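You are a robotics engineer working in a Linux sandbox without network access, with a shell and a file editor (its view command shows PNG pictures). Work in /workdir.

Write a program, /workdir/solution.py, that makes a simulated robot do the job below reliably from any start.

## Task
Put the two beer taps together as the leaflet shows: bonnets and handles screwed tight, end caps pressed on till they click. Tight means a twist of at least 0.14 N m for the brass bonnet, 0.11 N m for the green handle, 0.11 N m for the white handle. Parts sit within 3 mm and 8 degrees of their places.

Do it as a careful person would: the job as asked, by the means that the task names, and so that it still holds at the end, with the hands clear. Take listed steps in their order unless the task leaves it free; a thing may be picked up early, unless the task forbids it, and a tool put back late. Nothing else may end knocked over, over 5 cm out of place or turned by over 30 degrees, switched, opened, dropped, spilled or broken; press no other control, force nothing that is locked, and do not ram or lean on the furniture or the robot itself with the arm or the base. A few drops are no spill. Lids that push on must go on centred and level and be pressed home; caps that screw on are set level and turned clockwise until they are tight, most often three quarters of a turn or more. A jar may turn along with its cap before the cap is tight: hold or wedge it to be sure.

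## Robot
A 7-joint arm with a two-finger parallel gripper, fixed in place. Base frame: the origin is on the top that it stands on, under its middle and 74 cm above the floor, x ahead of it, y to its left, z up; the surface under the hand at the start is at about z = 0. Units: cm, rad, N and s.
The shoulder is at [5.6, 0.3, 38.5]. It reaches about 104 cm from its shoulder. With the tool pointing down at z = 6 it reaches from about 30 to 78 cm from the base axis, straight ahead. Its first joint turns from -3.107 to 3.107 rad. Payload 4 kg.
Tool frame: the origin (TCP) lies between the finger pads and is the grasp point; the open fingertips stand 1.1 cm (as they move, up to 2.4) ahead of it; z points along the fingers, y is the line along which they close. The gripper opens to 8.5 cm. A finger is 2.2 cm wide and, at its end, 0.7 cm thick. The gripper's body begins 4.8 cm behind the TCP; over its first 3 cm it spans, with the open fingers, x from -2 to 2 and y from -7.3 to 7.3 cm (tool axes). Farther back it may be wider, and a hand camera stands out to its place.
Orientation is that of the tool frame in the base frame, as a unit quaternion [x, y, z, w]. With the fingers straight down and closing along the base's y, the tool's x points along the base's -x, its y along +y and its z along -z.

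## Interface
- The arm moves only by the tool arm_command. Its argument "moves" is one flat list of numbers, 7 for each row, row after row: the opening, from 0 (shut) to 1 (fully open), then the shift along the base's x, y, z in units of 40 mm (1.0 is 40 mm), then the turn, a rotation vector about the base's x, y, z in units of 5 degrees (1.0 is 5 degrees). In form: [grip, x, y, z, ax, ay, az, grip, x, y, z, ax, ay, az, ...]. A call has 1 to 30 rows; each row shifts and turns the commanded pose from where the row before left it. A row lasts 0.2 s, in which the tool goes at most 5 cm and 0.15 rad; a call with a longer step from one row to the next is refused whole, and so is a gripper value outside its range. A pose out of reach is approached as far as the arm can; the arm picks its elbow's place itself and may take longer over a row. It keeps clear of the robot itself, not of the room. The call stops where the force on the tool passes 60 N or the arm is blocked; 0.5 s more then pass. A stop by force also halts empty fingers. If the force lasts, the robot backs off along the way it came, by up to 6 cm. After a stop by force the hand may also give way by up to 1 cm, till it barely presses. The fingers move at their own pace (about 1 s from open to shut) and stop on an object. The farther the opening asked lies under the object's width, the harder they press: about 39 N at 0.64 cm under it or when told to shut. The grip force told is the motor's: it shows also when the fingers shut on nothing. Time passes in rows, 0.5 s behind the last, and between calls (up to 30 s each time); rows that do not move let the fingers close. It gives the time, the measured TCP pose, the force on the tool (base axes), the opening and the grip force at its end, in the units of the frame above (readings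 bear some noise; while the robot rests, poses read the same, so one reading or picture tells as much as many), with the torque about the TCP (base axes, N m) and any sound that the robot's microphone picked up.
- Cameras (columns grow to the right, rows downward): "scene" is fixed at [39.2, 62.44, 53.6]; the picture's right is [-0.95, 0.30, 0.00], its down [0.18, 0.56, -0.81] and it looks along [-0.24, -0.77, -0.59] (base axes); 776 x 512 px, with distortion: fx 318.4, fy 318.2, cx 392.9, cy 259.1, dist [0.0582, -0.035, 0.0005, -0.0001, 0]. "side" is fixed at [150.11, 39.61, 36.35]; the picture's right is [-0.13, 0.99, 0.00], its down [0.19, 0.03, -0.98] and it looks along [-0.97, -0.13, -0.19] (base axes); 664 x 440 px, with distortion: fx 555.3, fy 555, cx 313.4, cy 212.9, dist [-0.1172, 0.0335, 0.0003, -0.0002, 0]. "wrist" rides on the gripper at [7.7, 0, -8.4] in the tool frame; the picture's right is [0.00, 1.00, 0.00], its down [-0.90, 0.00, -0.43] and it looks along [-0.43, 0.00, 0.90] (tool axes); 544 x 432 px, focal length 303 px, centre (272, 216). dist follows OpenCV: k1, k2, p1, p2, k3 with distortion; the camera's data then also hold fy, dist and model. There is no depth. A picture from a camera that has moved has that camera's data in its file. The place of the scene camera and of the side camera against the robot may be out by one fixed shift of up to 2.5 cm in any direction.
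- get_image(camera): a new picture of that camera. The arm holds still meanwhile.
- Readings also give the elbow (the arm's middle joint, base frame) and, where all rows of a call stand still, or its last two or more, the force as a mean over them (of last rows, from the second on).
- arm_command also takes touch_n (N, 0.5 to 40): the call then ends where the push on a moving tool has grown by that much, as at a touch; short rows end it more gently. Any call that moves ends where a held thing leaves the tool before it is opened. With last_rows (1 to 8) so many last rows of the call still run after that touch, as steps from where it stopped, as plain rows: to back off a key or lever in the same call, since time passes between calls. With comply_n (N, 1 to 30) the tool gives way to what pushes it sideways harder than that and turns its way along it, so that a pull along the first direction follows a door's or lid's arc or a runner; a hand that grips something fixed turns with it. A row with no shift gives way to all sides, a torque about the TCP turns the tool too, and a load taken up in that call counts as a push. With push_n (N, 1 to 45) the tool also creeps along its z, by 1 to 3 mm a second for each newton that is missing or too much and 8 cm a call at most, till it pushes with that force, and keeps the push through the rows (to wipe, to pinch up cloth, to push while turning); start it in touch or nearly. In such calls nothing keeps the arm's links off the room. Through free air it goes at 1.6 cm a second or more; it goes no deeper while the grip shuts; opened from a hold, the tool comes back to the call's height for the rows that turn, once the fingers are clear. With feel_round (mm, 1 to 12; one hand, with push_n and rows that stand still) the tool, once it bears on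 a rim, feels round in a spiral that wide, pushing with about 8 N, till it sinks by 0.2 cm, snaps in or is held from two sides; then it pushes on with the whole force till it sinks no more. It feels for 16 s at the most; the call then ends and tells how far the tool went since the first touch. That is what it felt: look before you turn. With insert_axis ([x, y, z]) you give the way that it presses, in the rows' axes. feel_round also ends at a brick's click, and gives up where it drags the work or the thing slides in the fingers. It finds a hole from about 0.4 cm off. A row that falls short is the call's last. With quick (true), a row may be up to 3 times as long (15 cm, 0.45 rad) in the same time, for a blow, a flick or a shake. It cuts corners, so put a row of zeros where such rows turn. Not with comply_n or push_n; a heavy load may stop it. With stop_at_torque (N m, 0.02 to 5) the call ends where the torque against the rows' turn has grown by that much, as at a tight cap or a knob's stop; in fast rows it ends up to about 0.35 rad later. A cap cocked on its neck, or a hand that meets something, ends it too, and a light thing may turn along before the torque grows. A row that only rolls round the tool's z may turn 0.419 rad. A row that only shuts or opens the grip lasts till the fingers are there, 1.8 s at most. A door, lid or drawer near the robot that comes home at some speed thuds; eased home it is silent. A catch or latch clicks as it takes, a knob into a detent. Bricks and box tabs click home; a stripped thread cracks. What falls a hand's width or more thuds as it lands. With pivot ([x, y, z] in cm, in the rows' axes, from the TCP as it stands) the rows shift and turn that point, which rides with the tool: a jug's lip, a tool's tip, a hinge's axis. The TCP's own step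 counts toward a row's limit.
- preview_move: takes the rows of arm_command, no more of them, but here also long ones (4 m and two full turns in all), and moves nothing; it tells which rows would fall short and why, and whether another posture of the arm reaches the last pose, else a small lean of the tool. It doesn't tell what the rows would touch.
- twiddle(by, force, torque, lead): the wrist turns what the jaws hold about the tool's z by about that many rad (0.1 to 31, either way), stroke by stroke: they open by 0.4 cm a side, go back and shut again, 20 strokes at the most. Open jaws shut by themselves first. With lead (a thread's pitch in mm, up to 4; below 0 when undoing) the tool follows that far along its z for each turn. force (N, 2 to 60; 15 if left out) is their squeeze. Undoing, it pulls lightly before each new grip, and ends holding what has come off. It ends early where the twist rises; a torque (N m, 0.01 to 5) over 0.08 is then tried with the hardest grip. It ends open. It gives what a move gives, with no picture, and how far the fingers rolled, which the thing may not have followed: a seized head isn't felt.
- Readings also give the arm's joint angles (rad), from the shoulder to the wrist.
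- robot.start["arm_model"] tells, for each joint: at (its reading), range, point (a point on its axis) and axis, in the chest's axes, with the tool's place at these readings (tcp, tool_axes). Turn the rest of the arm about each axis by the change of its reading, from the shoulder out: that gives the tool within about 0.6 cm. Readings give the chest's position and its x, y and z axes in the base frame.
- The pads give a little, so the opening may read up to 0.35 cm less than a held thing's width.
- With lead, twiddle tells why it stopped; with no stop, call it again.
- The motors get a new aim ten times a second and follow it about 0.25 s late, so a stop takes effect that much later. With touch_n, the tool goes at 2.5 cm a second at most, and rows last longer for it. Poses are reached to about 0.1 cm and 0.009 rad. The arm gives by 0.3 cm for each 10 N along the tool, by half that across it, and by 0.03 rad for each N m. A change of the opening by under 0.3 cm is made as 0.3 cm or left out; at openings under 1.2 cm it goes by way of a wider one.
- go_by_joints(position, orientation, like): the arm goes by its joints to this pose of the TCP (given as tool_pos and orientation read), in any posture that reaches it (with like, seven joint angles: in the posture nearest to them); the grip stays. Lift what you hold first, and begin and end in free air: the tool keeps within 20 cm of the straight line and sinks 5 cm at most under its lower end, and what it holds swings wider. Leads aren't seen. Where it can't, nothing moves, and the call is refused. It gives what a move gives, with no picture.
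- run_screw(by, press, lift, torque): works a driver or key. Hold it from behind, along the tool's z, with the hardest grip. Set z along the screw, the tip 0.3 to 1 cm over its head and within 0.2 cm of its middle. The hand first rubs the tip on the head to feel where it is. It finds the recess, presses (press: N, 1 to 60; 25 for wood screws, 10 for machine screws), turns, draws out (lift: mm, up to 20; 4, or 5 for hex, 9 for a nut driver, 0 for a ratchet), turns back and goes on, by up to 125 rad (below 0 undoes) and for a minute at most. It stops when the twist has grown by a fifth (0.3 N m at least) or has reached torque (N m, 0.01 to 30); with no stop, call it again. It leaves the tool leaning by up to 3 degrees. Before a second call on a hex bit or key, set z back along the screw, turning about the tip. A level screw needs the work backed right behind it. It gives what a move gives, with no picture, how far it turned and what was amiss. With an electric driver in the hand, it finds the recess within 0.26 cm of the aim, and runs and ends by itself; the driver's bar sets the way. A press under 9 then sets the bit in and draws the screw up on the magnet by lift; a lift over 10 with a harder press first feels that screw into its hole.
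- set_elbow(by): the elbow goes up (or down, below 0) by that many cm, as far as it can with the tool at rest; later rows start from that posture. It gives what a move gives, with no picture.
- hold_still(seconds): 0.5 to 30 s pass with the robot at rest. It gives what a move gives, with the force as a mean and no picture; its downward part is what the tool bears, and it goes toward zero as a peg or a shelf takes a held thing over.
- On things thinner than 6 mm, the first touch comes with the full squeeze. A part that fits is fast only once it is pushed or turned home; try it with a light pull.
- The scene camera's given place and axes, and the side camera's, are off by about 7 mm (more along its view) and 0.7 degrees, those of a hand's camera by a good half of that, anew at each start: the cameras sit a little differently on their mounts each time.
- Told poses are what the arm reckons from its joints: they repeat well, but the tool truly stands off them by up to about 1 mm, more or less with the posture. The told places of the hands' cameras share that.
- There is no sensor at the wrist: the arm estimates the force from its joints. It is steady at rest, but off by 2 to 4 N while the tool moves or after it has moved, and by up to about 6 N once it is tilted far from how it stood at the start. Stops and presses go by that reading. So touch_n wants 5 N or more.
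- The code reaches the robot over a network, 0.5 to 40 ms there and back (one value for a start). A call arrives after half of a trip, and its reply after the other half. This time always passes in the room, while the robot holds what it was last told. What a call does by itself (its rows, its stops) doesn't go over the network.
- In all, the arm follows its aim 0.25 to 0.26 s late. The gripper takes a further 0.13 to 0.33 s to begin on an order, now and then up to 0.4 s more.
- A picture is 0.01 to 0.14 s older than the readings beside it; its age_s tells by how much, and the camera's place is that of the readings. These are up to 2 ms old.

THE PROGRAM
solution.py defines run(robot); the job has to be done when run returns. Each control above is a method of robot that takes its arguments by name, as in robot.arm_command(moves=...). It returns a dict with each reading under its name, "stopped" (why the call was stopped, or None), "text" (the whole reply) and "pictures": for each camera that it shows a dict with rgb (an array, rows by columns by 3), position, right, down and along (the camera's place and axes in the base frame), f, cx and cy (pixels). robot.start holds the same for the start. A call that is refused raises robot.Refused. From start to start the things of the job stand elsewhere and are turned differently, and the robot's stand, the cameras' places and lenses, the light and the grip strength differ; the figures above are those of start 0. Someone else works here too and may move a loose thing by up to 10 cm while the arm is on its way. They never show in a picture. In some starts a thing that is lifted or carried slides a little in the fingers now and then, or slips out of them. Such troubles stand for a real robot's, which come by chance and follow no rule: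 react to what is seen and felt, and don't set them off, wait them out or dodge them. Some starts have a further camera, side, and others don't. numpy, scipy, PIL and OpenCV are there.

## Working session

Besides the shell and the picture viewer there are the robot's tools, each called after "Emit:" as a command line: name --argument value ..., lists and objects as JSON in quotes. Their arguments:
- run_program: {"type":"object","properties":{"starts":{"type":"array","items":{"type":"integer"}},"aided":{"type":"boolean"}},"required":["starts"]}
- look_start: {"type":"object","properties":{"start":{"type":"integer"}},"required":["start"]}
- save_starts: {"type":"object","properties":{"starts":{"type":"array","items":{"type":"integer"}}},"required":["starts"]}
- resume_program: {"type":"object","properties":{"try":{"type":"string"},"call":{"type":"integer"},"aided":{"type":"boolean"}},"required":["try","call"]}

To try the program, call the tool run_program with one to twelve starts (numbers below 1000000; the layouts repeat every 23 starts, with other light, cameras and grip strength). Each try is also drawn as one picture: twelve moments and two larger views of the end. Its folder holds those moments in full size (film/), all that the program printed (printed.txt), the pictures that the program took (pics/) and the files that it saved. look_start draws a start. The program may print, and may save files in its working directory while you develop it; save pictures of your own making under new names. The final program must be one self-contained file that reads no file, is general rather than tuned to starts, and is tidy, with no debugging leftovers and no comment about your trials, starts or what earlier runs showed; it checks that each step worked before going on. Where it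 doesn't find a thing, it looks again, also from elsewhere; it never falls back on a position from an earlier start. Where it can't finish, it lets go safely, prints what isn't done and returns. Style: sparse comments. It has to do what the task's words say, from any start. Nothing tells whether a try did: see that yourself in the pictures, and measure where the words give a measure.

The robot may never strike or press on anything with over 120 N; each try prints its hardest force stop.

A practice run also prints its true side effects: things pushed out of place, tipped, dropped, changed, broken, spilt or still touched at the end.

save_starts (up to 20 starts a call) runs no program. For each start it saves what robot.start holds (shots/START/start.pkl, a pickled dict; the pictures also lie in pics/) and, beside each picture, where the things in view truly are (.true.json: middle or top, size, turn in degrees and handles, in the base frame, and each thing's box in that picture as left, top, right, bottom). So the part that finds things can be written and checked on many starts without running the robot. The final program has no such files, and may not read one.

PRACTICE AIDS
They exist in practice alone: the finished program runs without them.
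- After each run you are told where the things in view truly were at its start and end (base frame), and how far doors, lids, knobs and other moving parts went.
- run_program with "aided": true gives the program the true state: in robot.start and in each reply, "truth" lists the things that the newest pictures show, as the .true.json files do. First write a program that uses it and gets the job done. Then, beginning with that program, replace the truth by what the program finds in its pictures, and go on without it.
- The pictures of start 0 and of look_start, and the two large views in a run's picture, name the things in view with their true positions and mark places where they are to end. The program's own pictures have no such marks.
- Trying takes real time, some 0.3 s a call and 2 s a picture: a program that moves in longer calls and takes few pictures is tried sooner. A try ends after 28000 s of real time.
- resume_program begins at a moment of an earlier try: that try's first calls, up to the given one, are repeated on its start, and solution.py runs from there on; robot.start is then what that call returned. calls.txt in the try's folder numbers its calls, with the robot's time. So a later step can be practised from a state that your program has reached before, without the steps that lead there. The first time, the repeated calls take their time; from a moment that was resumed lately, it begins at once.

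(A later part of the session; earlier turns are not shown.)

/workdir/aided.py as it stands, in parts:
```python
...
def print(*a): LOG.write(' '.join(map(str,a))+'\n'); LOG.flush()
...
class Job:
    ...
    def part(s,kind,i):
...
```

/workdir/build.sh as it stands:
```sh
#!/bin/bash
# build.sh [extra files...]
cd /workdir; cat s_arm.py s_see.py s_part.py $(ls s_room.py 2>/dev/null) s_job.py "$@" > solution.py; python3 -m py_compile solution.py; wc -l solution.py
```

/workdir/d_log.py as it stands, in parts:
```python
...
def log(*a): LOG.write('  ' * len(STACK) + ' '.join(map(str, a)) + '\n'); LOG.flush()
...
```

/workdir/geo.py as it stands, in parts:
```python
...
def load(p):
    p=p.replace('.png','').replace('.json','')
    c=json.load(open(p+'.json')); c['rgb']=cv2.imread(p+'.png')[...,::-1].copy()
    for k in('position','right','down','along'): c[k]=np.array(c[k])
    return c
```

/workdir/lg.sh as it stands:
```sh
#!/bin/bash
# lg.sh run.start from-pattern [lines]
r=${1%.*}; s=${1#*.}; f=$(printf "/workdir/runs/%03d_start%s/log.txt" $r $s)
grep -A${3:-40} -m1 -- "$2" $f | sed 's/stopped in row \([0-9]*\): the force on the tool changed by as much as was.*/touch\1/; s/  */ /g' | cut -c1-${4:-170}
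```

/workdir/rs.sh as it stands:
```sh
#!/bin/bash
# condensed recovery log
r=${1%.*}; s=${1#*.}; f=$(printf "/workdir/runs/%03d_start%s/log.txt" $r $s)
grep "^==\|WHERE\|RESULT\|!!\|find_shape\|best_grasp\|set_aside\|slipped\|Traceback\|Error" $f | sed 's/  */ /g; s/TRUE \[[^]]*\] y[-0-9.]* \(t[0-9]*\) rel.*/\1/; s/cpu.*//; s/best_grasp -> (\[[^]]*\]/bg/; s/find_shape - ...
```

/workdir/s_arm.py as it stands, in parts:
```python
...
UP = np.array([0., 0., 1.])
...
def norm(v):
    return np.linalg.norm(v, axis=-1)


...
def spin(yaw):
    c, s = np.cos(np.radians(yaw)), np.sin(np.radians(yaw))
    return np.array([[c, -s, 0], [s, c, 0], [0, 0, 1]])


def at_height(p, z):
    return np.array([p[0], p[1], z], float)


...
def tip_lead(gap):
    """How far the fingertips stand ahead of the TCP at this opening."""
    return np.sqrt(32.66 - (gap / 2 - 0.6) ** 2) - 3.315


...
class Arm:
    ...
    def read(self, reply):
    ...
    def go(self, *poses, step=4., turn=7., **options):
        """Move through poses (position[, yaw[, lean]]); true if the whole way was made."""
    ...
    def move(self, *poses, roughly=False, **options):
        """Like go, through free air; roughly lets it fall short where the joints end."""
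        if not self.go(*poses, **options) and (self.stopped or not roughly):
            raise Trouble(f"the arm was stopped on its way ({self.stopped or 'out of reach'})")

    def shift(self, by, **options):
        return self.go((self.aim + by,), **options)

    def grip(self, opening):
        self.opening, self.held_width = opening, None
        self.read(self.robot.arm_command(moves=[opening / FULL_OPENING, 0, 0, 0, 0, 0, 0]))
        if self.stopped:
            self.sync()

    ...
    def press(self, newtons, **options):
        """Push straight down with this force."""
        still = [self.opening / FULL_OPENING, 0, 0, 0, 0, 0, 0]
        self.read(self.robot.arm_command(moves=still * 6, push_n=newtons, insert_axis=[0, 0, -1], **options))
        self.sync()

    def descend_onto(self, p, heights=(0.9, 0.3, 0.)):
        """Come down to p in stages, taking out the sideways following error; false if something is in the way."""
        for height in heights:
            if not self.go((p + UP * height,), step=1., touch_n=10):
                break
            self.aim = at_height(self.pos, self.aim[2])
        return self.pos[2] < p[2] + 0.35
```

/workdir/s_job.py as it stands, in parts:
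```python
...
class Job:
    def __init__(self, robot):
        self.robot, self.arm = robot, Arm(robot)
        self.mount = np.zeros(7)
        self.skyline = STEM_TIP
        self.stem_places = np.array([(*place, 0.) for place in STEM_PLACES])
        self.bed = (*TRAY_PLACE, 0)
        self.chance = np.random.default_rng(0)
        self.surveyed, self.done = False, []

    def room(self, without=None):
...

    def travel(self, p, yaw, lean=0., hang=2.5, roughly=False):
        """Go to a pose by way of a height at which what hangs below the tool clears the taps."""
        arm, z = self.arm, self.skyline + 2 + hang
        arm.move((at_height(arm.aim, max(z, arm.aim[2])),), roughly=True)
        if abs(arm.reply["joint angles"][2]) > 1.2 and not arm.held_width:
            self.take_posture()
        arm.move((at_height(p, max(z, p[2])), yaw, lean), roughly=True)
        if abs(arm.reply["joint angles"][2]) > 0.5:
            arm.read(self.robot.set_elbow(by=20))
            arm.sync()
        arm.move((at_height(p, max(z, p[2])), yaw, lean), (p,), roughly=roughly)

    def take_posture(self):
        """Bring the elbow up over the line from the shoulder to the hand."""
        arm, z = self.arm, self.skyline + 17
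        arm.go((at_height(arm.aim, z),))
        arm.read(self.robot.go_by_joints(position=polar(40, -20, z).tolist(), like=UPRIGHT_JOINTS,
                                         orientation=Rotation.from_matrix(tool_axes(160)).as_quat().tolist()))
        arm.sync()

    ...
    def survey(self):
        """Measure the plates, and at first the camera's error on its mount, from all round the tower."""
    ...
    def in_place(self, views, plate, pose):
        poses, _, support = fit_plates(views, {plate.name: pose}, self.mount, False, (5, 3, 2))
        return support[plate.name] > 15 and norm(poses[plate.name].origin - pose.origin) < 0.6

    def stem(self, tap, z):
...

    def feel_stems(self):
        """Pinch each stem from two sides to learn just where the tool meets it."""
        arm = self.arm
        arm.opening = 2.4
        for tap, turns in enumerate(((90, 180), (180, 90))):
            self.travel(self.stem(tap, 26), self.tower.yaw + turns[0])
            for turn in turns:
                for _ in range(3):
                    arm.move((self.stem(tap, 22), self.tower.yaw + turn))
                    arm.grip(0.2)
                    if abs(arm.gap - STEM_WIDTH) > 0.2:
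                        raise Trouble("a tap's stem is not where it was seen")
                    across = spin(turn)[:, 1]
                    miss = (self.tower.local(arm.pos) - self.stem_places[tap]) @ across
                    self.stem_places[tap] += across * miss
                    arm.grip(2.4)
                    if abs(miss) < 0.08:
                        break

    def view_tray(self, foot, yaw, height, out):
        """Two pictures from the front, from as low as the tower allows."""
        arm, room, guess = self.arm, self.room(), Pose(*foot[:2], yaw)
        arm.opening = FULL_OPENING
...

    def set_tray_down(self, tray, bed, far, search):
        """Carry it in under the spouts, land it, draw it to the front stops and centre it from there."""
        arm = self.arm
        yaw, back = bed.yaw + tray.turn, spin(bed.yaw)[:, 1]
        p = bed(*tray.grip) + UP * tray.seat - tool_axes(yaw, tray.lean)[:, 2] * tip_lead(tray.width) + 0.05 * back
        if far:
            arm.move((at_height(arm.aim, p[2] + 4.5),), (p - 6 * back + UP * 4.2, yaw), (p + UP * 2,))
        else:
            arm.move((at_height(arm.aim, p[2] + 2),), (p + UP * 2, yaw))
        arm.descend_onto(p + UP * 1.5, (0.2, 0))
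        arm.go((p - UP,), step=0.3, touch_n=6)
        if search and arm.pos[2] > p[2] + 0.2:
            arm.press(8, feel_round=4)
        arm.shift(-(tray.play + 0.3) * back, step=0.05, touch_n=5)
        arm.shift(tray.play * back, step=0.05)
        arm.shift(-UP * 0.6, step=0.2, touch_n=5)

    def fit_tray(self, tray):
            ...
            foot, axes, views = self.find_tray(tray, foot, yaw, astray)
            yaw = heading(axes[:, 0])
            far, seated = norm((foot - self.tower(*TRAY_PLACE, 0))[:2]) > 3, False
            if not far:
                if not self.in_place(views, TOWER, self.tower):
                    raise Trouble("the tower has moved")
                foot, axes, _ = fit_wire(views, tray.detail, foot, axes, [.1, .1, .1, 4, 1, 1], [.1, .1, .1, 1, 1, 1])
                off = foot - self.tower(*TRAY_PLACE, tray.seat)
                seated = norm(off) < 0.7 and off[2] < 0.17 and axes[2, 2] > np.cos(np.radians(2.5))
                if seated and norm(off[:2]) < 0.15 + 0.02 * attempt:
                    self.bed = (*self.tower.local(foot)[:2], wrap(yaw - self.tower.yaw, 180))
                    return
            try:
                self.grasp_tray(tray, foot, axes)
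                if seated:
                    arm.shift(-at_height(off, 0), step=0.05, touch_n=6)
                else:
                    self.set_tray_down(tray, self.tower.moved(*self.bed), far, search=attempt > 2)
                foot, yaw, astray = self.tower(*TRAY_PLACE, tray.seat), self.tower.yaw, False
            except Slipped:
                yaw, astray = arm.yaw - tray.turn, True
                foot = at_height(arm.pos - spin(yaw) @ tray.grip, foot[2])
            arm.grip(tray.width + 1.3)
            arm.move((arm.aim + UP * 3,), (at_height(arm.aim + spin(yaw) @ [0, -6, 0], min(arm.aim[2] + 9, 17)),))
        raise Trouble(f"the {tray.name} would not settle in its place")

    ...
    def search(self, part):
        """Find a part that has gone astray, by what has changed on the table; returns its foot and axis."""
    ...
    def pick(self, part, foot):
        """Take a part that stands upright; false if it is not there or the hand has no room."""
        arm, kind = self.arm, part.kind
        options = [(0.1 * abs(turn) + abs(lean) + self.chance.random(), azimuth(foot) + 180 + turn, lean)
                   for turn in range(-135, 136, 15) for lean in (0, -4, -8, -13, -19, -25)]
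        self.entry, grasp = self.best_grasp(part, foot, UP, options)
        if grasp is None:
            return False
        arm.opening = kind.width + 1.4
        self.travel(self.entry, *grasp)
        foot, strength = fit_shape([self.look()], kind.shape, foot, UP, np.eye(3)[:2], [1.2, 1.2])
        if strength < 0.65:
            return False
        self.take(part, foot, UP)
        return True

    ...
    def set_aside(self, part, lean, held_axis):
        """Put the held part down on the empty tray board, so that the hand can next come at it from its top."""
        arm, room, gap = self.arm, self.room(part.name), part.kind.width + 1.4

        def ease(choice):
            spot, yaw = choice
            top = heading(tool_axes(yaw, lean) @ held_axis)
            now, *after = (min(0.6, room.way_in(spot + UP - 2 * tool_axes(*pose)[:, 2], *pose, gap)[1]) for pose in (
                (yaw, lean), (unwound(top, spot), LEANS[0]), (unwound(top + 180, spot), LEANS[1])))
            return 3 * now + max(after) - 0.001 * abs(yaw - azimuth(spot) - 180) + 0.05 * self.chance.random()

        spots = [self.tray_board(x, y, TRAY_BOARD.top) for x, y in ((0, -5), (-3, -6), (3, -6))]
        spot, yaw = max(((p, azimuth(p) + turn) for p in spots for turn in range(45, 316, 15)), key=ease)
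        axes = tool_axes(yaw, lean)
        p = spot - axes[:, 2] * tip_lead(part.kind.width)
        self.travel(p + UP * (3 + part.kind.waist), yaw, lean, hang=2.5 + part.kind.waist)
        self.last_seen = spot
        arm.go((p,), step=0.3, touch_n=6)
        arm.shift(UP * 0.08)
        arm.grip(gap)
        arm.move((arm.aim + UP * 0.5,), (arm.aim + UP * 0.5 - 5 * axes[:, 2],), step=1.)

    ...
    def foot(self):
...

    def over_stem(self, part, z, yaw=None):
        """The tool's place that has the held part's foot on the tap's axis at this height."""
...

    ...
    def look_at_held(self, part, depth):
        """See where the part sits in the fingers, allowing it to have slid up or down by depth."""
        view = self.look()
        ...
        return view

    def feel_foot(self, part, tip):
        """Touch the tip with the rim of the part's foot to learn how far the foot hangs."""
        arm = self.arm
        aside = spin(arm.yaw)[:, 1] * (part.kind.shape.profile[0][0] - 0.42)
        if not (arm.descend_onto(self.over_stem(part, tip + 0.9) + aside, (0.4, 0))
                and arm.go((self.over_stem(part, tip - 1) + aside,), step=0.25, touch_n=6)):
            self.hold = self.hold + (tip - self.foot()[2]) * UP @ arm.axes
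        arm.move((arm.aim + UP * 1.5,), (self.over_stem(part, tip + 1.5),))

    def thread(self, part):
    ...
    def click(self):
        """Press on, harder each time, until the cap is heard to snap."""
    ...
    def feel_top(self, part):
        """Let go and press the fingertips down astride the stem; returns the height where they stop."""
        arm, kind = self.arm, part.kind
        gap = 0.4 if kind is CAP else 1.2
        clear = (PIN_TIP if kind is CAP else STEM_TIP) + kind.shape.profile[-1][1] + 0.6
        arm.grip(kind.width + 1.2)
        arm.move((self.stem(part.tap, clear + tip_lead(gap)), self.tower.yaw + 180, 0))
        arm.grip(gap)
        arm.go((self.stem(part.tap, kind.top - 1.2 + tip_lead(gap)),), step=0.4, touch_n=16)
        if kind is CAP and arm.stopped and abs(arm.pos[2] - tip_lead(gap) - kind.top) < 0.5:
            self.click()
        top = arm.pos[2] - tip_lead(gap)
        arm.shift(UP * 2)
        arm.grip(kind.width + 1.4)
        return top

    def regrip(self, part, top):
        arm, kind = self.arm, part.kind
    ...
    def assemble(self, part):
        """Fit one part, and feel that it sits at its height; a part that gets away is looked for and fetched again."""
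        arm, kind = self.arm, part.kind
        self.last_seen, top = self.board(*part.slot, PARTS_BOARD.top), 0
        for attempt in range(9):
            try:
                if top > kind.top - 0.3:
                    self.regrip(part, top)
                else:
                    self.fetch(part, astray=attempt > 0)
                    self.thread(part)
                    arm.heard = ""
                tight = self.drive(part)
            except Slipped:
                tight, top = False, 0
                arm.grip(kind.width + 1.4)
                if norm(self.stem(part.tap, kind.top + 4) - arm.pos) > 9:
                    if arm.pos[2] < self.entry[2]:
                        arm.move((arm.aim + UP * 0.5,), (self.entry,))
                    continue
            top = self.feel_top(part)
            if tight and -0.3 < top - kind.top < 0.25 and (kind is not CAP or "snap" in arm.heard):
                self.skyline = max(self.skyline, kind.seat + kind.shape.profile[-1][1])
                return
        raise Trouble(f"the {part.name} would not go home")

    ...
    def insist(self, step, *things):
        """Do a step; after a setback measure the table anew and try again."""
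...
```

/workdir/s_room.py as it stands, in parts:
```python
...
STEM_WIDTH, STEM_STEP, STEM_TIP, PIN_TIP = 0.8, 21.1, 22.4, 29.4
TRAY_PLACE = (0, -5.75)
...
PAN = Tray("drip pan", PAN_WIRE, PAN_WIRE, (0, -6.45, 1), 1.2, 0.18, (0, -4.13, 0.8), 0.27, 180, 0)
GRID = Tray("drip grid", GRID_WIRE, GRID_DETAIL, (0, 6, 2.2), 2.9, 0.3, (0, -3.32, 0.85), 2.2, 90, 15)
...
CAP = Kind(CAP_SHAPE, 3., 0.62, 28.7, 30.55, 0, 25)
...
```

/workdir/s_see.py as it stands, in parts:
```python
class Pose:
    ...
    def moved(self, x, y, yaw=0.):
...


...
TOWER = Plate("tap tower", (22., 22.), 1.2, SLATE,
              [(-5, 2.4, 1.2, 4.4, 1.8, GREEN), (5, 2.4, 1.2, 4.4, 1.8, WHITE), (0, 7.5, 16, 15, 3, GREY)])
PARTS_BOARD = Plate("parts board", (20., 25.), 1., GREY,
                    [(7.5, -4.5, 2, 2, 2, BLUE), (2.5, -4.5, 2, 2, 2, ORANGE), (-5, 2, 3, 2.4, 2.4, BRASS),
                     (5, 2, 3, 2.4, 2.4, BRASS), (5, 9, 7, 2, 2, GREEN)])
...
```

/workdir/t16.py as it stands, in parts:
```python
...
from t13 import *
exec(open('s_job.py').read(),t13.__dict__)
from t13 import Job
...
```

```bash
cd /workdir; python3 - <<'E'
import pickle
M=pickle.load(open('runs/037_start34/meta.pkl','rb'))
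for i,m in enumerate(M):
    if 'look_at_held' in m['tag']: print(i,m['call'],m['tag'][-40:], end='; ')
E
ls runs/037_start34/pics | head -5; ls runs/037_start34/pics | wc -l; cat ds.py | head -30
```

```text
38 187 assemble/thread/look_at_held first seal; 39 192 assemble/thread/look_at_held first seal; 41 215 assemble/thread/look_at_held second seal; 42 220 assemble/thread/look_at_held second seal; 80 396 assemble/thread/look_at_held second seal; 81 401 assemble/thread/look_at_held second seal; 83 446 /thread/look_at_held first friction ring; 84 451 /thread/look_at_held first friction ring; 86 472 thread/look_at_held second friction ring; 87 477 thread/look_at_held second friction ring; 89 498 ssemble/thread/look_at_held first bonnet; 90 503 ssemble/thread/look_at_held first bonnet; 92 526 semble/thread/look_at_held second bonnet; 93 531 semble/thread/look_at_held second bonnet; 95 555 ssemble/thread/look_at_held first collar; 96 560 ssemble/thread/look_at_held first collar; 98 581 semble/thread/look_at_held second collar; 99 586 semble/thread/look_at_held second collar; 101 607 ssemble/thread/look_at_held green handle; 102 612 ssemble/thread/look_at_held green handle; 104 635 ssemble/thread/look_at_held white handle; 105 640 ssemble/thread/look_at_held white handle; 107 663 assemble/thread/look_at_held orange cap; 108 668 assemble/thread/look_at_held orange cap; 110 689 assemble/thread/look_at_held blue cap; 111 694 assemble/thread/look_at_held blue cap; 000_scene.json
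000_scene.png
000_side.json
000_side.png
000_wrist.json
230
import glob,pickle,cv2,numpy as np,os
def shots(key):
    run,st=str(key).split('.'); d=f'/workdir/runs/{int(run):03d}_start{st}'
    m=pickle.load(open(d+'/meta.pkl','rb')); f=[x for x in sorted(glob.glob(d+'/pics/*_wrist.png'),key=lambda x:int(os.path.basename(x).split('_')[0])) if '/000_' not in x]
    f=f[-len(m):] if len(f)>len(m) else f
    assert len(f)==len(m),(len(f),len(m))
    for a,b in zip(m,f): a['file']=b; a['run']=key
    return m
if __name__=='__main__':
    import sys,re
    from mont import mont
    # ds.py cols scale x,y,w,h|- regex runs...
    m=[s for r in sys.argv[5:] for s in shots(r) if re.search(sys.argv[4],s['tag'])]
    x,y,w,h=map(int,sys.argv[3].split(',')) if sys.argv[3]!='-' else (0,0,544,432)
    cv2.imwrite('v/a.png',mont([cv2.imread(s['file'])[y:y+h,x:x+w] for s in m],int(sys.argv[1]),float(sys.argv[2]),[f"{s['run']} {s['tag']}" for s in m])); print(len(m))
```

```bash
cd /workdir; python3 - <<'E'
p='s_job.py'; s=open(p).read()
def rep(a,b):
    global s
    assert s.count(a)==1,a
    s=s.replace(a,b)
rep('''        """Touch the tip with the rim of the part's foot to learn how far the foot hangs."""
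        arm = self.arm
        aside = spin(arm.yaw)[:, 1] * (part.kind.shape.profile[0][0] - 0.42)
        if not (arm.descend_onto(self.over_stem(part, tip + 0.9) + aside, (0.4, 0))
                and arm.go((self.over_stem(part, tip - 1) + aside,), step=0.25, touch_n=6)):
            self.hold = self.hold + (tip - self.foot()[2]) * UP @ arm.axes
        arm.move((arm.aim + UP * 1.5,), (self.over_stem(part, tip + 1.5),))
''','''        """Touch the tip with the rim of the part's foot to learn how far the foot hangs; false if no tip is there."""
        arm = self.arm
        aside = spin(arm.yaw)[:, 1] * (part.kind.shape.profile[0][0] - 0.42)
        touched = not (arm.descend_onto(self.over_stem(part, tip + 0.9) + aside, (0.4, 0))
                       and arm.go((self.over_stem(part, tip - 1) + aside,), step=0.25, touch_n=6))
        if touched:
            self.hold = self.hold + (tip - self.foot()[2]) * UP @ arm.axes
        arm.move((arm.aim + UP * 1.5,), (self.over_stem(part, tip + 1.5),))
        return touched
''')
rep('''        for _ in range(3):
            if not self.in_place([self.look_at_held(part, 1.4)], TOWER, self.tower):
                self.survey()
                self.travel(self.over_stem(part, tip + 2.2), self.tower.yaw + 180, arm.lean, hang=self.hold[2])
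            self.feel_foot(part, tip)
            self.look_at_held(part, 0)
            arm.descend_onto(self.over_stem(part, tip + 0.5), (0.3, 0))
            arm.go((self.over_stem(part, kind.seat - 0.6),), step=0.3, touch_n=7)
            if self.foot()[2] > tip - 0.3:
                arm.press(10, feel_round=3)
            if self.foot()[2] < tip - 0.25:
                return
            arm.move((arm.aim + UP,), (self.over_stem(part, tip + 2.2),))
        self.set_aside(part, arm.lean, UP @ arm.axes)
''','''        for attempt in range(4):
            view = self.look_at_held(part, 1.4)
            if (attempt or self.in_place([view], TOWER, self.tower)) and self.feel_foot(part, tip):
                self.look_at_held(part, 0)
                arm.descend_onto(self.over_stem(part, tip + 0.5), (0.3, 0))
                arm.go((self.over_stem(part, kind.seat - 0.6),), step=0.3, touch_n=7)
                if self.foot()[2] > tip - 0.3:
                    arm.press(10, feel_round=3)
                if self.foot()[2] < tip - 0.25:
                    return
            self.survey()
            self.travel(self.over_stem(part, tip + 2.2, self.tower.yaw + 180), self.tower.yaw + 180, self.held_lean)
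        self.set_aside(part, self.held_lean, UP @ arm.axes)
''')
open(p,'w').write(s)
E
grep -n "held_lean\|self.hold\b" s_job.py
```

```text
255:        self.hold = (foot - arm.pos) @ arm.axes * [1, 0, 1]
335:        return self.arm.pos + self.arm.axes @ self.hold
340:        return self.stem(part.tap, z) - axes @ self.hold
347:        height = max(goal[2], self.skyline + 2 + self.hold[2])
358:        self.hold = self.hold + (seen - self.foot()) @ self.arm.axes * [1, 0, 1]
368:            self.hold = self.hold + (tip - self.foot()[2]) * UP @ arm.axes
388:            self.travel(self.over_stem(part, tip + 2.2, self.tower.yaw + 180), self.tower.yaw + 180, self.held_lean)
389:        self.set_aside(part, self.held_lean, UP @ arm.axes)
454:        self.hold = np.array([0, 0, tip_lead(kind.width) + max(0.08, kind.waist - 0.8)])
```

```bash
cd /workdir; python3 - <<'E'
p='s_job.py'; s=open(p).read()
def rep(a,b):
    global s
    assert s.count(a)==1,a
    s=s.replace(a,b)
rep('''            self.travel(self.over_stem(part, tip + 2.2, self.tower.yaw + 180), self.tower.yaw + 180, self.held_lean)
        self.set_aside(part, self.held_lean, UP @ arm.axes)
''','''            self.travel(self.stem(part.tap, tip + 4 + self.hold[2]), self.tower.yaw + 180, lean)
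            arm.move((self.over_stem(part, tip + 2.2),))
        self.set_aside(part, lean, UP @ arm.axes)
''')
rep('''        arm, kind = self.arm, part.kind
        tip = PIN_TIP if kind is CAP else STEM_TIP
''','''        arm, kind, lean = self.arm, part.kind, self.arm.lean
        tip = PIN_TIP if kind is CAP else STEM_TIP
''')
rep('''    def travel(self, p, yaw, lean=0., hang=2.5, roughly=False):''','''    def travel(self, p, yaw, lean=0., roughly=False):''')
rep('''        arm, z = self.arm, self.skyline + 2 + hang
''','''        arm = self.arm
        z = self.skyline + 2 + (norm(self.hold) + 0.5 if arm.held_width else 2.5)
''')
rep(", yaw, lean, hang=2.5 + part.kind.waist)",", yaw, lean)")
rep('''        self.surveyed, self.done = False, []
''','''        self.hold = np.zeros(3)
        self.surveyed, self.begun, self.done = False, None, []
''')
rep('''        if kind is CAP and arm.stopped and abs(arm.pos[2] - tip_lead(gap) - kind.top) < 0.5:
            self.click()
        top = arm.pos[2] - tip_lead(gap)
        arm.shift(UP * 2)
        arm.grip(kind.width + 1.4)
        return top
''','''        if kind is CAP and arm.stopped and abs(arm.pos[2] - tip_lead(gap) - kind.top) < 0.5:
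            self.click()
        top = arm.pos[2] - tip_lead(gap)
        arm.shift(UP * (2 if kind is CAP else 0.1))
        arm.grip(kind.width + 1.4)
        arm.shift(UP * 2)
        return top
''')
rep('''        self.last_seen, top = self.board(*part.slot, PARTS_BOARD.top), 0
        for attempt in range(9):
''','''        top = self.feel_top(part) if self.begun is part else 0
        self.begun, self.last_seen = part, self.board(*part.slot, PARTS_BOARD.top)
        for attempt in range(4):
''')
rep('''        arm.grip(kind.width + 1.2)
        arm.move((self.stem(part.tap, clear + tip_lead(gap)), self.tower.yaw + 180, 0))
''','''        arm.grip(kind.width + 1.2)
        arm.move((self.stem(part.tap, clear + tip_lead(gap)), self.tower.yaw + 180, 0))
''')
open(p,'w').write(s)
E
grep -n "def assemble" -A28 s_job.py
```

```text
462:    def assemble(self, part):
463-        """Fit one part, and feel that it sits at its height; a part that gets away is looked for and fetched again."""
464-        arm, kind = self.arm, part.kind
465-        top = self.feel_top(part) if self.begun is part else 0
466-        self.begun, self.last_seen = part, self.board(*part.slot, PARTS_BOARD.top)
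467-        for attempt in range(4):
468-            try:
469-                if top > kind.top - 0.3:
470-                    self.regrip(part, top)
471-                else:
472-                    self.fetch(part, astray=attempt > 0)
473-                    self.thread(part)
474-                    arm.heard = ""
475-                tight = self.drive(part)
476-            except Slipped:
477-                tight, top = False, 0
478-                arm.grip(kind.width + 1.4)
479-                if norm(self.stem(part.tap, kind.top + 4) - arm.pos) > 9:
480-                    if arm.pos[2] < self.entry[2]:
481-                        arm.move((arm.aim + UP * 0.5,), (self.entry,))
482-                    continue
483-            top = self.feel_top(part)
484-            if tight and -0.3 < top - kind.top < 0.25 and (kind is not CAP or "snap" in arm.heard):
485-                self.skyline = max(self.skyline, kind.seat + kind.shape.profile[-1][1])
486-                return
487-        raise Trouble(f"the {part.name} would not go home")
488-
489-    def let_go(self):
490-        """Lower what is held until it bears, open the fingers and rise."""
```

```bash
cd /workdir; python3 - <<'E'
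p='s_job.py'; s=open(p).read()
def rep(a,b):
    global s
    assert s.count(a)==1,a
    s=s.replace(a,b)
rep("z = self.skyline + 2 + (norm(self.hold) + 0.5 if arm.held_width else 2.5)","z = self.skyline + 4.5 + (norm(self.hold) if arm.held_width else 0)")
open(p,'w').write(s)
E
./rs.sh 37.26 900 | tail -1; echo; ./rs.sh 37.33 900 | grep "second bonnet"; ./lg.sh 37.27 "== drip pan" 40 | grep -v "arm {"; ./lg.sh 37.25 "== drip pan" 40
```

```text
== blue cap t 952.5; bg (205.92 -8)) t0; !! carry Slipped it slipped out of the fingers t170; !! thread Slipped it slipped out of the fingers t170; fs [0.19 0.38 0.91] -0.27) ; fs [-0. -0. -1.] 0.73) ; bg (100.00 35 -55)) ; set_aside -> None t85; fs [0.79 0.6 0.09] 0.47) ; bg (217.04 35 -49.71)) t85; set_aside -> None t0; fs [0. 0. 1.] 0.64) ; bg (156.02 0)) t0;

== second bonnet t 460.0; bg (224.69 0)) t0; !! take Slipped the fingers missed it t0; !! pick Slipped the fingers missed it t0; !! fetch Slipped the fingers missed it t0; fs [0.28 0.71 0.65] -0.36) ; fs [-0. -0. 1.] 0.80) ; bg (214.01 0)) t0;
== drip pan call 19 t 33.7
 find_wire -> ([ 34.95 -13.43 1.01] rv[-0.49 0.23 38.72] 0.68) cpu 1.7
 find_tray -> ([ 34.95 -13.43 1.01] rv[-0.49 0.23 38.72] (view view)) TRUE [34.8, -13.4, 2.1] y38.0 t0 rel [-6.59 -0.83 16.88] j[0.5 0.1]
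 fit_wire -> ([ 34.05 -13.44 1.01] rv[-0.49 0.24 39.35] 0.12) cpu 0.0
 !! grasp_tray Slipped the drip pan is no longer there TRUE [32.1, -11.2, 2.1] y39.0 t0 rel [-0.93 -7.94 5.55] j[ 0.8 -0.2]
 find_wire -> ([ 32.22 -11.24 0.97] rv[-0.61 0.2 38.9 ] 0.68) cpu 13.2
 find_wire -> ([ 32.21 -11.27 0.98] rv[-0.33 0.16 39.03] 0.71) cpu 1.9
 find_tray -> ([ 32.21 -11.27 0.98] rv[-0.33 0.16 39.03] (view view)) TRUE [32.1, -11.2, 2.1] y39.0 t0 rel [-6.68 -0.89 16.91] j[ 0.5 -0. ]
 fit_wire -> ([ 32.13 -11.21 0.98] rv[-0.33 0.16 39.03] 0.61) cpu 0.0
 grasp_tray -> None TRUE [32.1, -11.3, 2.1] y39.0 t0 rel [-0.18 -4.18 2.04] j[ 0.8 -0. ]
 set_tray_down -> None TRUE [53.2, 10.4, 2.3] y48.0 t0 rel [-0.24 -4.1 2.09] j[ 1. -0.4]
 find_wire -> ([53.33 10.4 1.21] rv[ 0.09 -0.52 48.11] 0.73) cpu 2.3
 find_tray -> ([53.33 10.4 1.21] rv[ 0.09 -0.52 48.11] (view view)) TRUE [53.2, 10.4, 2.3] y48.0 t0 rel [-6.51 -0.94 16.82] j[ 0.7 -0.1]
 fit_plates -> ({P(48.92 14.33 48.0)} [ 0.42 0.04 -0.61 -0.16 0.1 -0.55 -0. ] {135}) cpu 0.0
 in_place -> True TRUE [53.2, 10.4, 2.3] y48.0 t0 rel [-6.51 -0.94 16.82] j[ 0.7 -0.1]
 fit_wire -> ([53.34 10.4 1.21] rv[ 0.06 -0.61 48.11] 0.73) cpu 0.6
fit_tray -> None TRUE [53.2, 10.4, 2.3] y48.0 t0 rel [-6.51 -0.94 16.82] j[ 0.7 -0.1]
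== drip grid call 54 t 101.8
 find_wire -> ([27.24 -3.65 2.19] rv[ 0.69 -0.03 38.6 ] 0.65) cpu 2.4
 find_tray -> ([27.24 -3.65 2.19] rv[ 0.69 -0.03 38.6 ] (view view)) TRUE [27.1, -3.6, 3.1] y38.0 t0 rel [-6.68 -1.01 16.03] j[ 0.4 -0.1]
 fit_wire -> ([27.36 -3.79 2.19] rv[ 0.69 -0.03 38.6 ] 0.49) cpu 0.0
 grasp_tray -> None TRUE [27.1, -3.5, 3.1] y39.0 t0 rel [-3.43 0.04 3.17] j[ 0.8 -0.2]
 set_tray_down -> None TRUE [53.2, 10.4, 3.8] y48.0 t0 rel [-3.37 0.08 3.18] j[ 1.1 -0.2]
 find_wire -> ([53.37 10.34 2.95] rv[ 2.1 0.67 48.1 ] 0.69) cpu 2.4
 find_tray -> ([53.37 10.34 2.95] rv[ 2.1 0.67 48.1 ] (view view)) TRUE [53.2, 10.4, 3.8] y48.0 t0 rel [-6.71 -1.04 15.3 ] j[ 0.7 -0. ]
== drip pan call 19 t 32.4
 find_wire -> ([ 32.55 -16.76 0.84] rv[ 0.15 -0.49 33.64] 0.66) cpu 1.9
 find_tray -> ([ 32.55 -16.76 0.84] rv[ 0.15 -0.49 33.64] (view view)) TRUE [32.5, -16.7, 2.1] y34.0 t0 rel [-6.25 -1.02 16.83] j[0.5 0.1]
 fit_wire -> ([ 32.29 -16.98 0.84] rv[ 0.15 -0.49 33.76] 0.53) cpu 0.0
 #26 arm {'touch_n': 10} [ 34.77 -20.18 4.88] F [-0.2, 0.1, 0.5] gap 1.8 
 #27 arm {'touch_n': 10} [ 34.77 -20.19 4.22] F [-0.8, 0.2, -1.3] gap 1.8 
 #28 arm {'touch_n': 10} [ 34.92 -20.15 3.95] F [0.6, -1.1, -1.0] gap 1.8 
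 grasp_tray -> None TRUE [32.5, -16.6, 2.1] y34.0 t0 rel [-0.06 -4.3 1.84] j[ 0.9 -0.1]
 #31 arm {'touch_n': 10} [56.09 5.79 6.05] F [0.6, 0.4, -1.8] gap 0.29 
 #32 arm {'touch_n': 10} [56.13 5.89 5.87] F [0.5, 0.0, -2.0] gap 0.29 
 #33 arm {'touch_n': 6} [56.19 5.83 4.65] F [-0.3, 0.4, -2.3] gap 0.29 touch7
 #34 arm {'touch_n': 5} [56.48 5.63 4.62] F [-0.1, -1.7, -1.6] gap 0.29 
 #36 arm {'touch_n': 5} [56.4 5.66 4.52] F [1.2, -0.9, -2.5] gap 0.29 touch3
 set_tray_down -> None TRUE [53.2, 8.5, 2.7] y46.0 t1 rel [-0.19 -4.28 1.82] j[ 1. -0.3]
 find_wire -> ([53.12 8.48 1.27] rv[-0.33 1.11 46.45] 0.74) cpu 1.9
 find_tray -> ([53.12 8.48 1.27] rv[-0.33 1.11 46.45] (view view)) TRUE [53.2, 8.5, 2.6] y46.0 t2 rel [-6.42 -1.17 16.54] j[0.7 0. ]
 fit_plates -> ({P(49.10 12.60 46.2)} [-0.38 -0.1 0.79 -0.13 0.03 -0.97 0.01] {103}) cpu 0.0
 in_place -> True TRUE [53.2, 8.5, 2.6] y46.0 t2 rel [-6.42 -1.17 16.54] j[0.7 0. ]
 fit_wire -> ([53.12 8.48 1.28] rv[-0.42 1.15 46.45] 0.74) cpu 0.6
 fit_wire -> ([53.31 8.17 1.28] rv[-0.42 1.15 46.51] 0.66) cpu 0.0
 #45 arm {'touch_n': 10} [56.04 5.64 5.3 ] F [-1.1, 0.0, 0.2] gap 1.75 
 #46 arm {'touch_n': 10} [56.17 5.62 4.74] F [0.7, 1.6, 0.5] gap 1.75 
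 #47 arm {'touch_n': 10} [56.09 5.67 4.41] F [-0.2, -0.6, -0.2] gap 1.75 
 grasp_tray -> None TRUE [53.2, 8.5, 2.6] y46.0 t2 rel [ 0.04 -4.27 1.84] j[ 1. -0.3]
 #49 arm {'touch_n': 6} [56.36 5.67 4.46] F [1.5, -4.4, -0.8] gap 0.31 
 find_wire -> ([53.22 8.52 1.01] rv[ 0.25 -0.59 46.45] 0.73) cpu 2.0
 find_tray -> ([53.22 8.52 1.01] rv[ 0.25 -0.59 46.45] (view view)) TRUE [53.3, 8.6, 2.3] y46.0 t0 rel [-6.48 -1.23 16.82] j[0.7 0. ]
 fit_plates -> ({P(49.16 12.49 46.3)} [-0.38 -0.1 0.79 -0.13 0.03 -0.97 0.01] {98}) cpu 0.0
 in_place -> True TRUE [53.3, 8.6, 2.3] y46.0 t0 rel [-6.48 -1.23 16.82] j[0.7 0. ]
 fit_wire -> ([53.22 8.52 1.01] rv[ 0.31 -0.56 46.45] 0.73) cpu 0.6
fit_tray -> None TRUE [53.3, 8.6, 2.3] y46.0 t0 rel [-6.48 -1.23 16.82] j[0.7 0. ]
== drip grid call 55 t 88.6
 find_wire -> ([25.69 -6.53 2.29] rv[-0.69 -0.34 33.7 ] 0.57) cpu 2.6
 find_tray -> ([25.69 -6.53 2.29] rv[-0.69 -0.34 33.7 ] (view view)) TRUE [25.6, -6.3, 3.1] y34.0 t0 rel [-6.44 -1.08 15.94] j[0.4 0.1]
 fit_wire -> ([25.82 -6.65 2.29] rv[-0.69 -0.34 34.33] 0.38) cpu 0.0
 #62 arm {'touch_n': 10} [27.78 -9.81 6.37] F [1.2, 0.2, 0.5] gap 3.67 
 #63 arm {'touch_n': 10} [27.9 -9.77 5.76] F [-1.4, -0.6, 0.5] gap 3.67 
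 #64 arm {'touch_n': 10} [27.88 -9.75 5.53] F [0.1, -0.8, -0.7] gap 3.67 
 grasp_tray -> None TRUE [25.7, -6.2, 3.1] y34.0 t0 rel [-3.48 -0.1 3.45] j[ 0.8 -0.1]
 #67 arm {'touch_n': 10} [56.05 5.77 7.82] F [0.7, 0.7, 0.0] gap 2.21 
 #68 arm {'touch_n': 10} [56.03 5.88 7.53] F [0.8, -1.7, -0.9] gap 2.21 
```

```bash
cd /workdir; cat > t18.py <<'E'
import re,glob,numpy as np
from scipy.spatial.transform import Rotation
def nums(s): return [float(x) for x in re.findall(r'-?\d+\.?\d*',s)]
rows={'drip pan':[], 'drip grid':[]}
for f in sorted(glob.glob('runs/02[678]_*/log.txt')+glob.glob('runs/03[67]_*/log.txt')+glob.glob('runs/0[4-9]*/log.txt')):
    L=open(f).read().split('\n'); cur=None
    for i,l in enumerate(L):
        if l.startswith('=='):
            cur=next((k for k in rows if k in l),None); z0=None; zp=zs=None
        if not cur: continue
        if 'find_tray ->' in l and z0 is None: z0=nums(l.split('rv')[0])[2]
        if 'grasp_tray ->' in l:
            zp=nums(re.search(r'\} \[(.*?)\]',L[i-1]).group(1))[2]
        if 'in_place -> True' in l and 'fit_wire' in L[i+1] and 'TRUE' in l:
            t=nums(l.split('TRUE')[1]); e=nums(L[i+1].split('->')[1]); tilt=np.degrees(np.arccos(Rotation.from_rotvec(e[3:6],degrees=True).as_matrix()[2,2]))
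            rows[cur].append((t[2],t[4],e[2],z0,tilt,f[6:8]+'.'+f.split('start')[1].split('/')[0],'ACC' if 'fit_tray ->' in L[i+2] else ''))
for k,(seat,slot) in zip(rows,((1.2,1),(2.9,2.2))):
    print(k)
    R=rows[k]; zt=min(r[0] for r in R)
    ok=[r for r in R if r[0]<=zt+0.01]
    a=np.array([[r[2]-seat,r[2]-seat-(r[3]-slot),r[4]] for r in ok]); print(' seated n',len(a),'mean',a.mean(0).round(2),'sd',a.std(0).round(2),'max',a.max(0).round(2),'min',a.min(0).round(2))
    print(' '.join('[z%.1f t%d: %.2f %.2f %.1f %s%s]'%(r[0],r[1],r[2]-seat,r[2]-seat-(r[3]-slot),r[4],r[5],r[6]) for r in R if r[0]>zt+0.01))
E
python3 t18.py
```

```text
Traceback (most recent call last):
  File "/workdir/t18.py", line 13, in <module>
    zp=nums(re.search(r'\} \[(.*?)\]',L[i-1]).group(1))[2]
            ^^^^^^^^^^^^^^^^^^^^^^^^^^^^^^^^^^^^^^^
AttributeError: 'NoneType' object has no attribute 'group'
```

```bash
cd /workdir; sed -i "/if 'grasp_tray ->' in l:/,+1d" t18.py; python3 t18.py
```

```text
drip pan
 seated n 19 mean [-0.09 -0.01  0.61] sd [0.05 0.08 0.32] max [0.01 0.18 1.51] min [-0.19 -0.17  0.13]
[z2.6 t2: 0.08 0.24 1.2 37.25] [z2.6 t2: 0.10 0.10 1.8 37.34ACC]
drip grid
 seated n 27 mean [-0.03 -0.03  1.67] sd [0.06 0.07 0.37] max [0.1  0.05 2.26] min [-0.17 -0.18  0.66]
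[z4.1 t2: 0.14 0.17 2.5 37.34] [z4.1 t2: 0.19 0.22 2.5 37.34] [z4.1 t2: 0.13 0.16 2.6 37.34]
```

```bash
cd /workdir; cat > t19.py <<'E'
import re,glob,numpy as np
def nums(s): return [float(x) for x in re.findall(r'-?\d+\.?\d*',s)]
rows={'drip pan':[], 'drip grid':[]}
for f in sorted(glob.glob('runs/02[678]_*/log.txt')+glob.glob('runs/03[67]_*/log.txt')+glob.glob('runs/0[4-9]*/log.txt')):
    L=open(f).read().split('\n'); cur=None
    def z(l): return nums(re.search(r'\} \[(.*?)\]',l).group(1))[2]
    for i,l in enumerate(L):
        if l.startswith('=='): cur=next((k for k in rows if k in l),None); n=0
        if not cur: continue
        if 'grasp_tray ->' in l:
            try: zp=z(L[i-1])
            except: zp=np.nan
        if 'set_tray_down ->' in l:
            land=[z(x) for x in L[i-7:i] if "'touch_n': 6" in x]
            nxt=next((x for x in L[i:] if 'find_tray ->' in x),'')
            if 'TRUE' in nxt and land:
                t=nums(nxt.split('TRUE')[1]); rows[cur].append((t[2],t[4],zp,land[-1],z(L[i-1]),n,f[6:8]+'.'+f.split('start')[1].split('/')[0])); n+=1
for k in rows:
    print(k)
    for r in sorted(rows[k]): print('  z%.1f t%d pick %.2f land %.2f final %.2f  #%d %s'%r, ' d %.2f %.2f'%(r[3]-r[2],r[4]-r[2]))
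E
python3 t19.py
```

```text
drip pan
  z2.3 t0 pick nan land 4.60 final 4.41  #0 26.11  d nan nan
  z2.3 t0 pick 0.68 land 4.57 final 4.23  #1 26.0  d 3.89 3.55
  z2.3 t0 pick nan land 4.23 final 4.22  #0 27.15  d nan nan
  z2.3 t0 pick nan land 4.56 final 4.41  #0 27.14  d nan nan
  z2.3 t0 pick nan land 4.64 final 4.44  #0 27.11  d nan nan
  z2.3 t0 pick nan land 4.89 final 4.72  #0 26.12  d nan nan
  z2.3 t0 pick nan land 4.95 final 4.77  #0 27.12  d nan nan
  z2.3 t0 pick nan land 5.00 final 4.77  #0 26.10  d nan nan
  z2.3 t0 pick -0.41 land 4.30 final 4.00  #1 27.18  d 4.71 4.41
  z2.3 t0 pick 0.41 land 4.55 final 4.32  #1 27.13  d 4.14 3.91
  z2.3 t0 pick 0.46 land 4.24 final 4.26  #1 27.16  d 3.78 3.80
  z2.3 t0 pick 3.94 land 4.13 final 4.12  #0 37.31  d 0.19 0.18
  z2.3 t0 pick 3.95 land 4.18 final 4.16  #0 37.24  d 0.23 0.21
  z2.3 t0 pick 3.95 land 4.20 final 4.20  #0 36.21  d 0.25 0.25
  z2.3 t0 pick 3.95 land 4.35 final 4.19  #0 37.32  d 0.40 0.24
  z2.3 t0 pick 3.99 land 4.18 final 4.21  #0 37.23  d 0.19 0.22
  z2.3 t0 pick 4.00 land 4.18 final 4.16  #0 37.28  d 0.18 0.16
  z2.3 t0 pick 4.05 land 4.48 final 4.28  #0 36.20  d 0.43 0.23
  z2.3 t0 pick 4.07 land 4.66 final 4.33  #0 36.22  d 0.59 0.26
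  z2.3 t0 pick 4.11 land 4.36 final 4.35  #0 37.26  d 0.25 0.24
  z2.3 t0 pick 4.12 land 4.47 final 4.45  #0 28.17  d 0.35 0.33
  z2.3 t0 pick 4.13 land 4.41 final 4.33  #0 37.30  d 0.28 0.20
  z2.3 t0 pick 4.15 land 4.35 final 4.37  #0 37.29  d 0.20 0.22
  z2.3 t0 pick 4.15 land 4.40 final 4.39  #0 37.27  d 0.25 0.24
  z2.3 t0 pick 4.16 land 4.61 final 4.33  #0 37.33  d 0.45 0.17
  z2.3 t0 pick 4.18 land 4.41 final 4.43  #0 28.19  d 0.23 0.25
  z2.6 t2 pick nan land 4.59 final 4.57  #0 26.0  d nan nan
  z2.6 t2 pick nan land 4.65 final 4.55  #0 27.13  d nan nan
  z2.6 t2 pick nan land 4.78 final 4.81  #0 27.16  d nan nan
  z2.6 t2 pick 3.95 land 4.65 final 4.52  #0 37.25  d 0.70 0.57
  z2.6 t2 pick 4.19 land 4.64 final 4.62  #0 37.34  d 0.45 0.43
  z2.6 t3 pick nan land 4.72 final 4.75  #0 27.18  d nan nan
drip grid
  z3.8 t0 pick nan land 6.38 final 6.17  #0 26.0  d nan nan
  z3.8 t0 pick 0.68 land 6.06 final 6.06  #2 26.0  d 5.38 5.38
  z3.8 t0 pick nan land 5.99 final 5.92  #0 26.10  d nan nan
  z3.8 t0 pick -0.20 land 6.05 final 6.01  #1 26.10  d 6.25 6.21
  z3.8 t0 pick -0.20 land 6.08 final 6.08  #2 26.10  d 6.28 6.28
  z3.8 t0 pick nan land 6.04 final 5.92  #0 26.11  d nan nan
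  z3.8 t0 pick 0.58 land 6.15 final 6.15  #1 27.11  d 5.57 5.57
  z3.8 t0 pick 0.59 land 6.08 final 6.07  #3 26.11  d 5.49 5.48
  z3.8 t0 pick 0.59 land 6.09 final 6.06  #5 26.11  d 5.50 5.47
  z3.8 t0 pick 0.59 land 6.12 final 6.11  #6 26.11  d 5.53 5.52
  z3.8 t0 pick 0.59 land 6.12 final 6.12  #4 26.11  d 5.53 5.53
  z3.8 t0 pick 0.59 land 6.16 final 6.16  #2 26.11  d 5.57 5.57
  z3.8 t0 pick 0.59 land 6.21 final 6.17  #1 26.11  d 5.62 5.58
  z3.8 t0 pick 1.09 land 6.43 final 6.05  #1 26.12  d 5.34 4.96
  z3.8 t0 pick 1.09 land 6.60 final 6.00  #2 26.12  d 5.51 4.91
  z3.8 t0 pick nan land 5.97 final 5.97  #0 27.14  d nan nan
  z3.8 t0 pick nan land 5.98 final 5.96  #0 27.18  d nan nan
  z3.8 t0 pick nan land 5.98 final 6.01  #0 27.11  d nan nan
  z3.8 t0 pick nan land 5.99 final 5.94  #0 27.13  d nan nan
  z3.8 t0 pick nan land 6.01 final 6.00  #0 27.15  d nan nan
  z3.8 t0 pick nan land 6.09 final 6.07  #0 27.12  d nan nan
  z3.8 t0 pick nan land 6.28 final 5.98  #0 27.16  d nan nan
  z3.8 t0 pick 5.09 land 6.01 final 5.95  #0 36.21  d 0.92 0.86
  z3.8 t0 pick 5.13 land 5.96 final 5.94  #0 37.31  d 0.83 0.81
  z3.8 t0 pick 5.14 land 5.99 final 5.91  #0 37.30  d 0.85 0.77
  z3.8 t0 pick 5.18 land 6.00 final 5.93  #0 37.29  d 0.82 0.75
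  z3.8 t0 pick 5.22 land 6.07 final 6.00  #0 36.22  d 0.85 0.78
  z3.8 t0 pick 5.27 land 5.97 final 5.99  #0 37.23  d 0.70 0.72
  z3.8 t0 pick 5.27 land 6.02 final 6.00  #0 37.33  d 0.75 0.73
  z3.8 t0 pick 5.28 land 5.99 final 6.00  #0 28.19  d 0.71 0.72
  z3.8 t0 pick 5.29 land 6.01 final 6.00  #0 37.27  d 0.72 0.71
  z3.8 t0 pick 5.30 land 6.07 final 6.04  #0 28.17  d 0.77 0.74
  z3.8 t0 pick 5.32 land 6.04 final 6.01  #0 37.32  d 0.72 0.69
  z3.8 t0 pick 5.33 land 6.07 final 6.05  #0 37.28  d 0.74 0.72
  z3.8 t0 pick 5.36 land 6.10 final 6.09  #0 37.26  d 0.74 0.73
  z3.8 t0 pick 5.38 land 6.12 final 6.10  #0 37.24  d 0.74 0.72
  z3.8 t0 pick 5.41 land 6.08 final 6.07  #0 36.20  d 0.67 0.66
  z3.8 t0 pick 5.53 land 6.33 final 6.31  #0 37.25  d 0.80 0.78
  z3.8 t0 pick 6.32 land 6.35 final 5.94  #3 37.34  d 0.03 -0.38
  z4.1 t2 pick 0.68 land 6.26 final 6.20  #1 26.0  d 5.58 5.52
  z4.1 t2 pick nan land 6.21 final 6.10  #0 26.12  d nan nan
  z4.1 t2 pick 5.22 land 6.20 final 6.20  #0 37.34  d 0.98 0.98
  z4.1 t2 pick 6.28 land 6.25 final 6.26  #1 37.34  d -0.03 -0.02
  z4.1 t2 pick 6.32 land 6.34 final 6.32  #2 37.34  d 0.02 0.00
```

```bash
cd /workdir; python3 - <<'E'
p='s_job.py'; s=open(p).read()
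def rep(a,b):
    global s
    assert s.count(a)==1,a
    s=s.replace(a,b)
rep("    def set_tray_down(self, tray, bed, far, search):\n","    def set_tray_down(self, tray, bed, far):\n")
rep('''        """Carry it in under the spouts, land it, draw it to the front stops and centre it from there."""''','''        """Carry it in under the spouts, land it and centre it from the front stops; feel round if it rides high."""''')
rep('''        if far:
            arm.move((at_height(arm.aim, p[2] + 4.5),)''','''        sunk = arm.pos[2] + tray.seat - tray.slot[2] + 0.12 if far else 0
        if far:
            arm.move((at_height(arm.aim, p[2] + 4.5),)''')
rep('''        if search and arm.pos[2] > p[2] + 0.2:
            arm.press(8, feel_round=4)
        arm.shift(-(tray.play + 0.3) * back, step=0.05, touch_n=5)
        arm.shift(tray.play * back, step=0.05)
        arm.shift(-UP * 0.6, step=0.2, touch_n=5)
''','''        for last in (False, True):
            arm.shift(-(tray.play + 0.3) * back, step=0.05, touch_n=5)
            arm.shift(tray.play * back, step=0.05)
            arm.shift(-UP * 0.6, step=0.2, touch_n=5)
            if last or arm.pos[2] < sunk:
                return
            arm.press(8, feel_round=4)
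''')
rep("self.tower.moved(*self.bed), far, search=attempt > 2)","self.tower.moved(*self.bed), far)")
rep("off[2] < 0.17 and axes[2, 2] > np.cos(np.radians(2.5))","off[2] < 0.04 + 0.02 * attempt and axes[2, 2] > np.cos(np.radians(2.5))")
open(p,'w').write(s)
E
cat > d_tray.py <<'E'


def tray_run(self):
    self.take_posture(); self.survey()
    k = int(abs(self.tower.origin[0] * 1000)) % 4
    self.bed = (TRAY_PLACE[0] + (0.3, -0.3, 0.2, -0.2)[k], TRAY_PLACE[1], 0); log('BED', self.bed)
    for tray in (PAN, GRID):
        self.insist(self.fit_tray, tray); self.done.append(tray.name)
        self.bed = (self.bed[0] + (0.4, -0.4, -0.3, 0.3)[k], *self.bed[1:])
Job.run = tray_run
E
./build.sh d_log.py d_tray.py
```

```text
1355 solution.py
```

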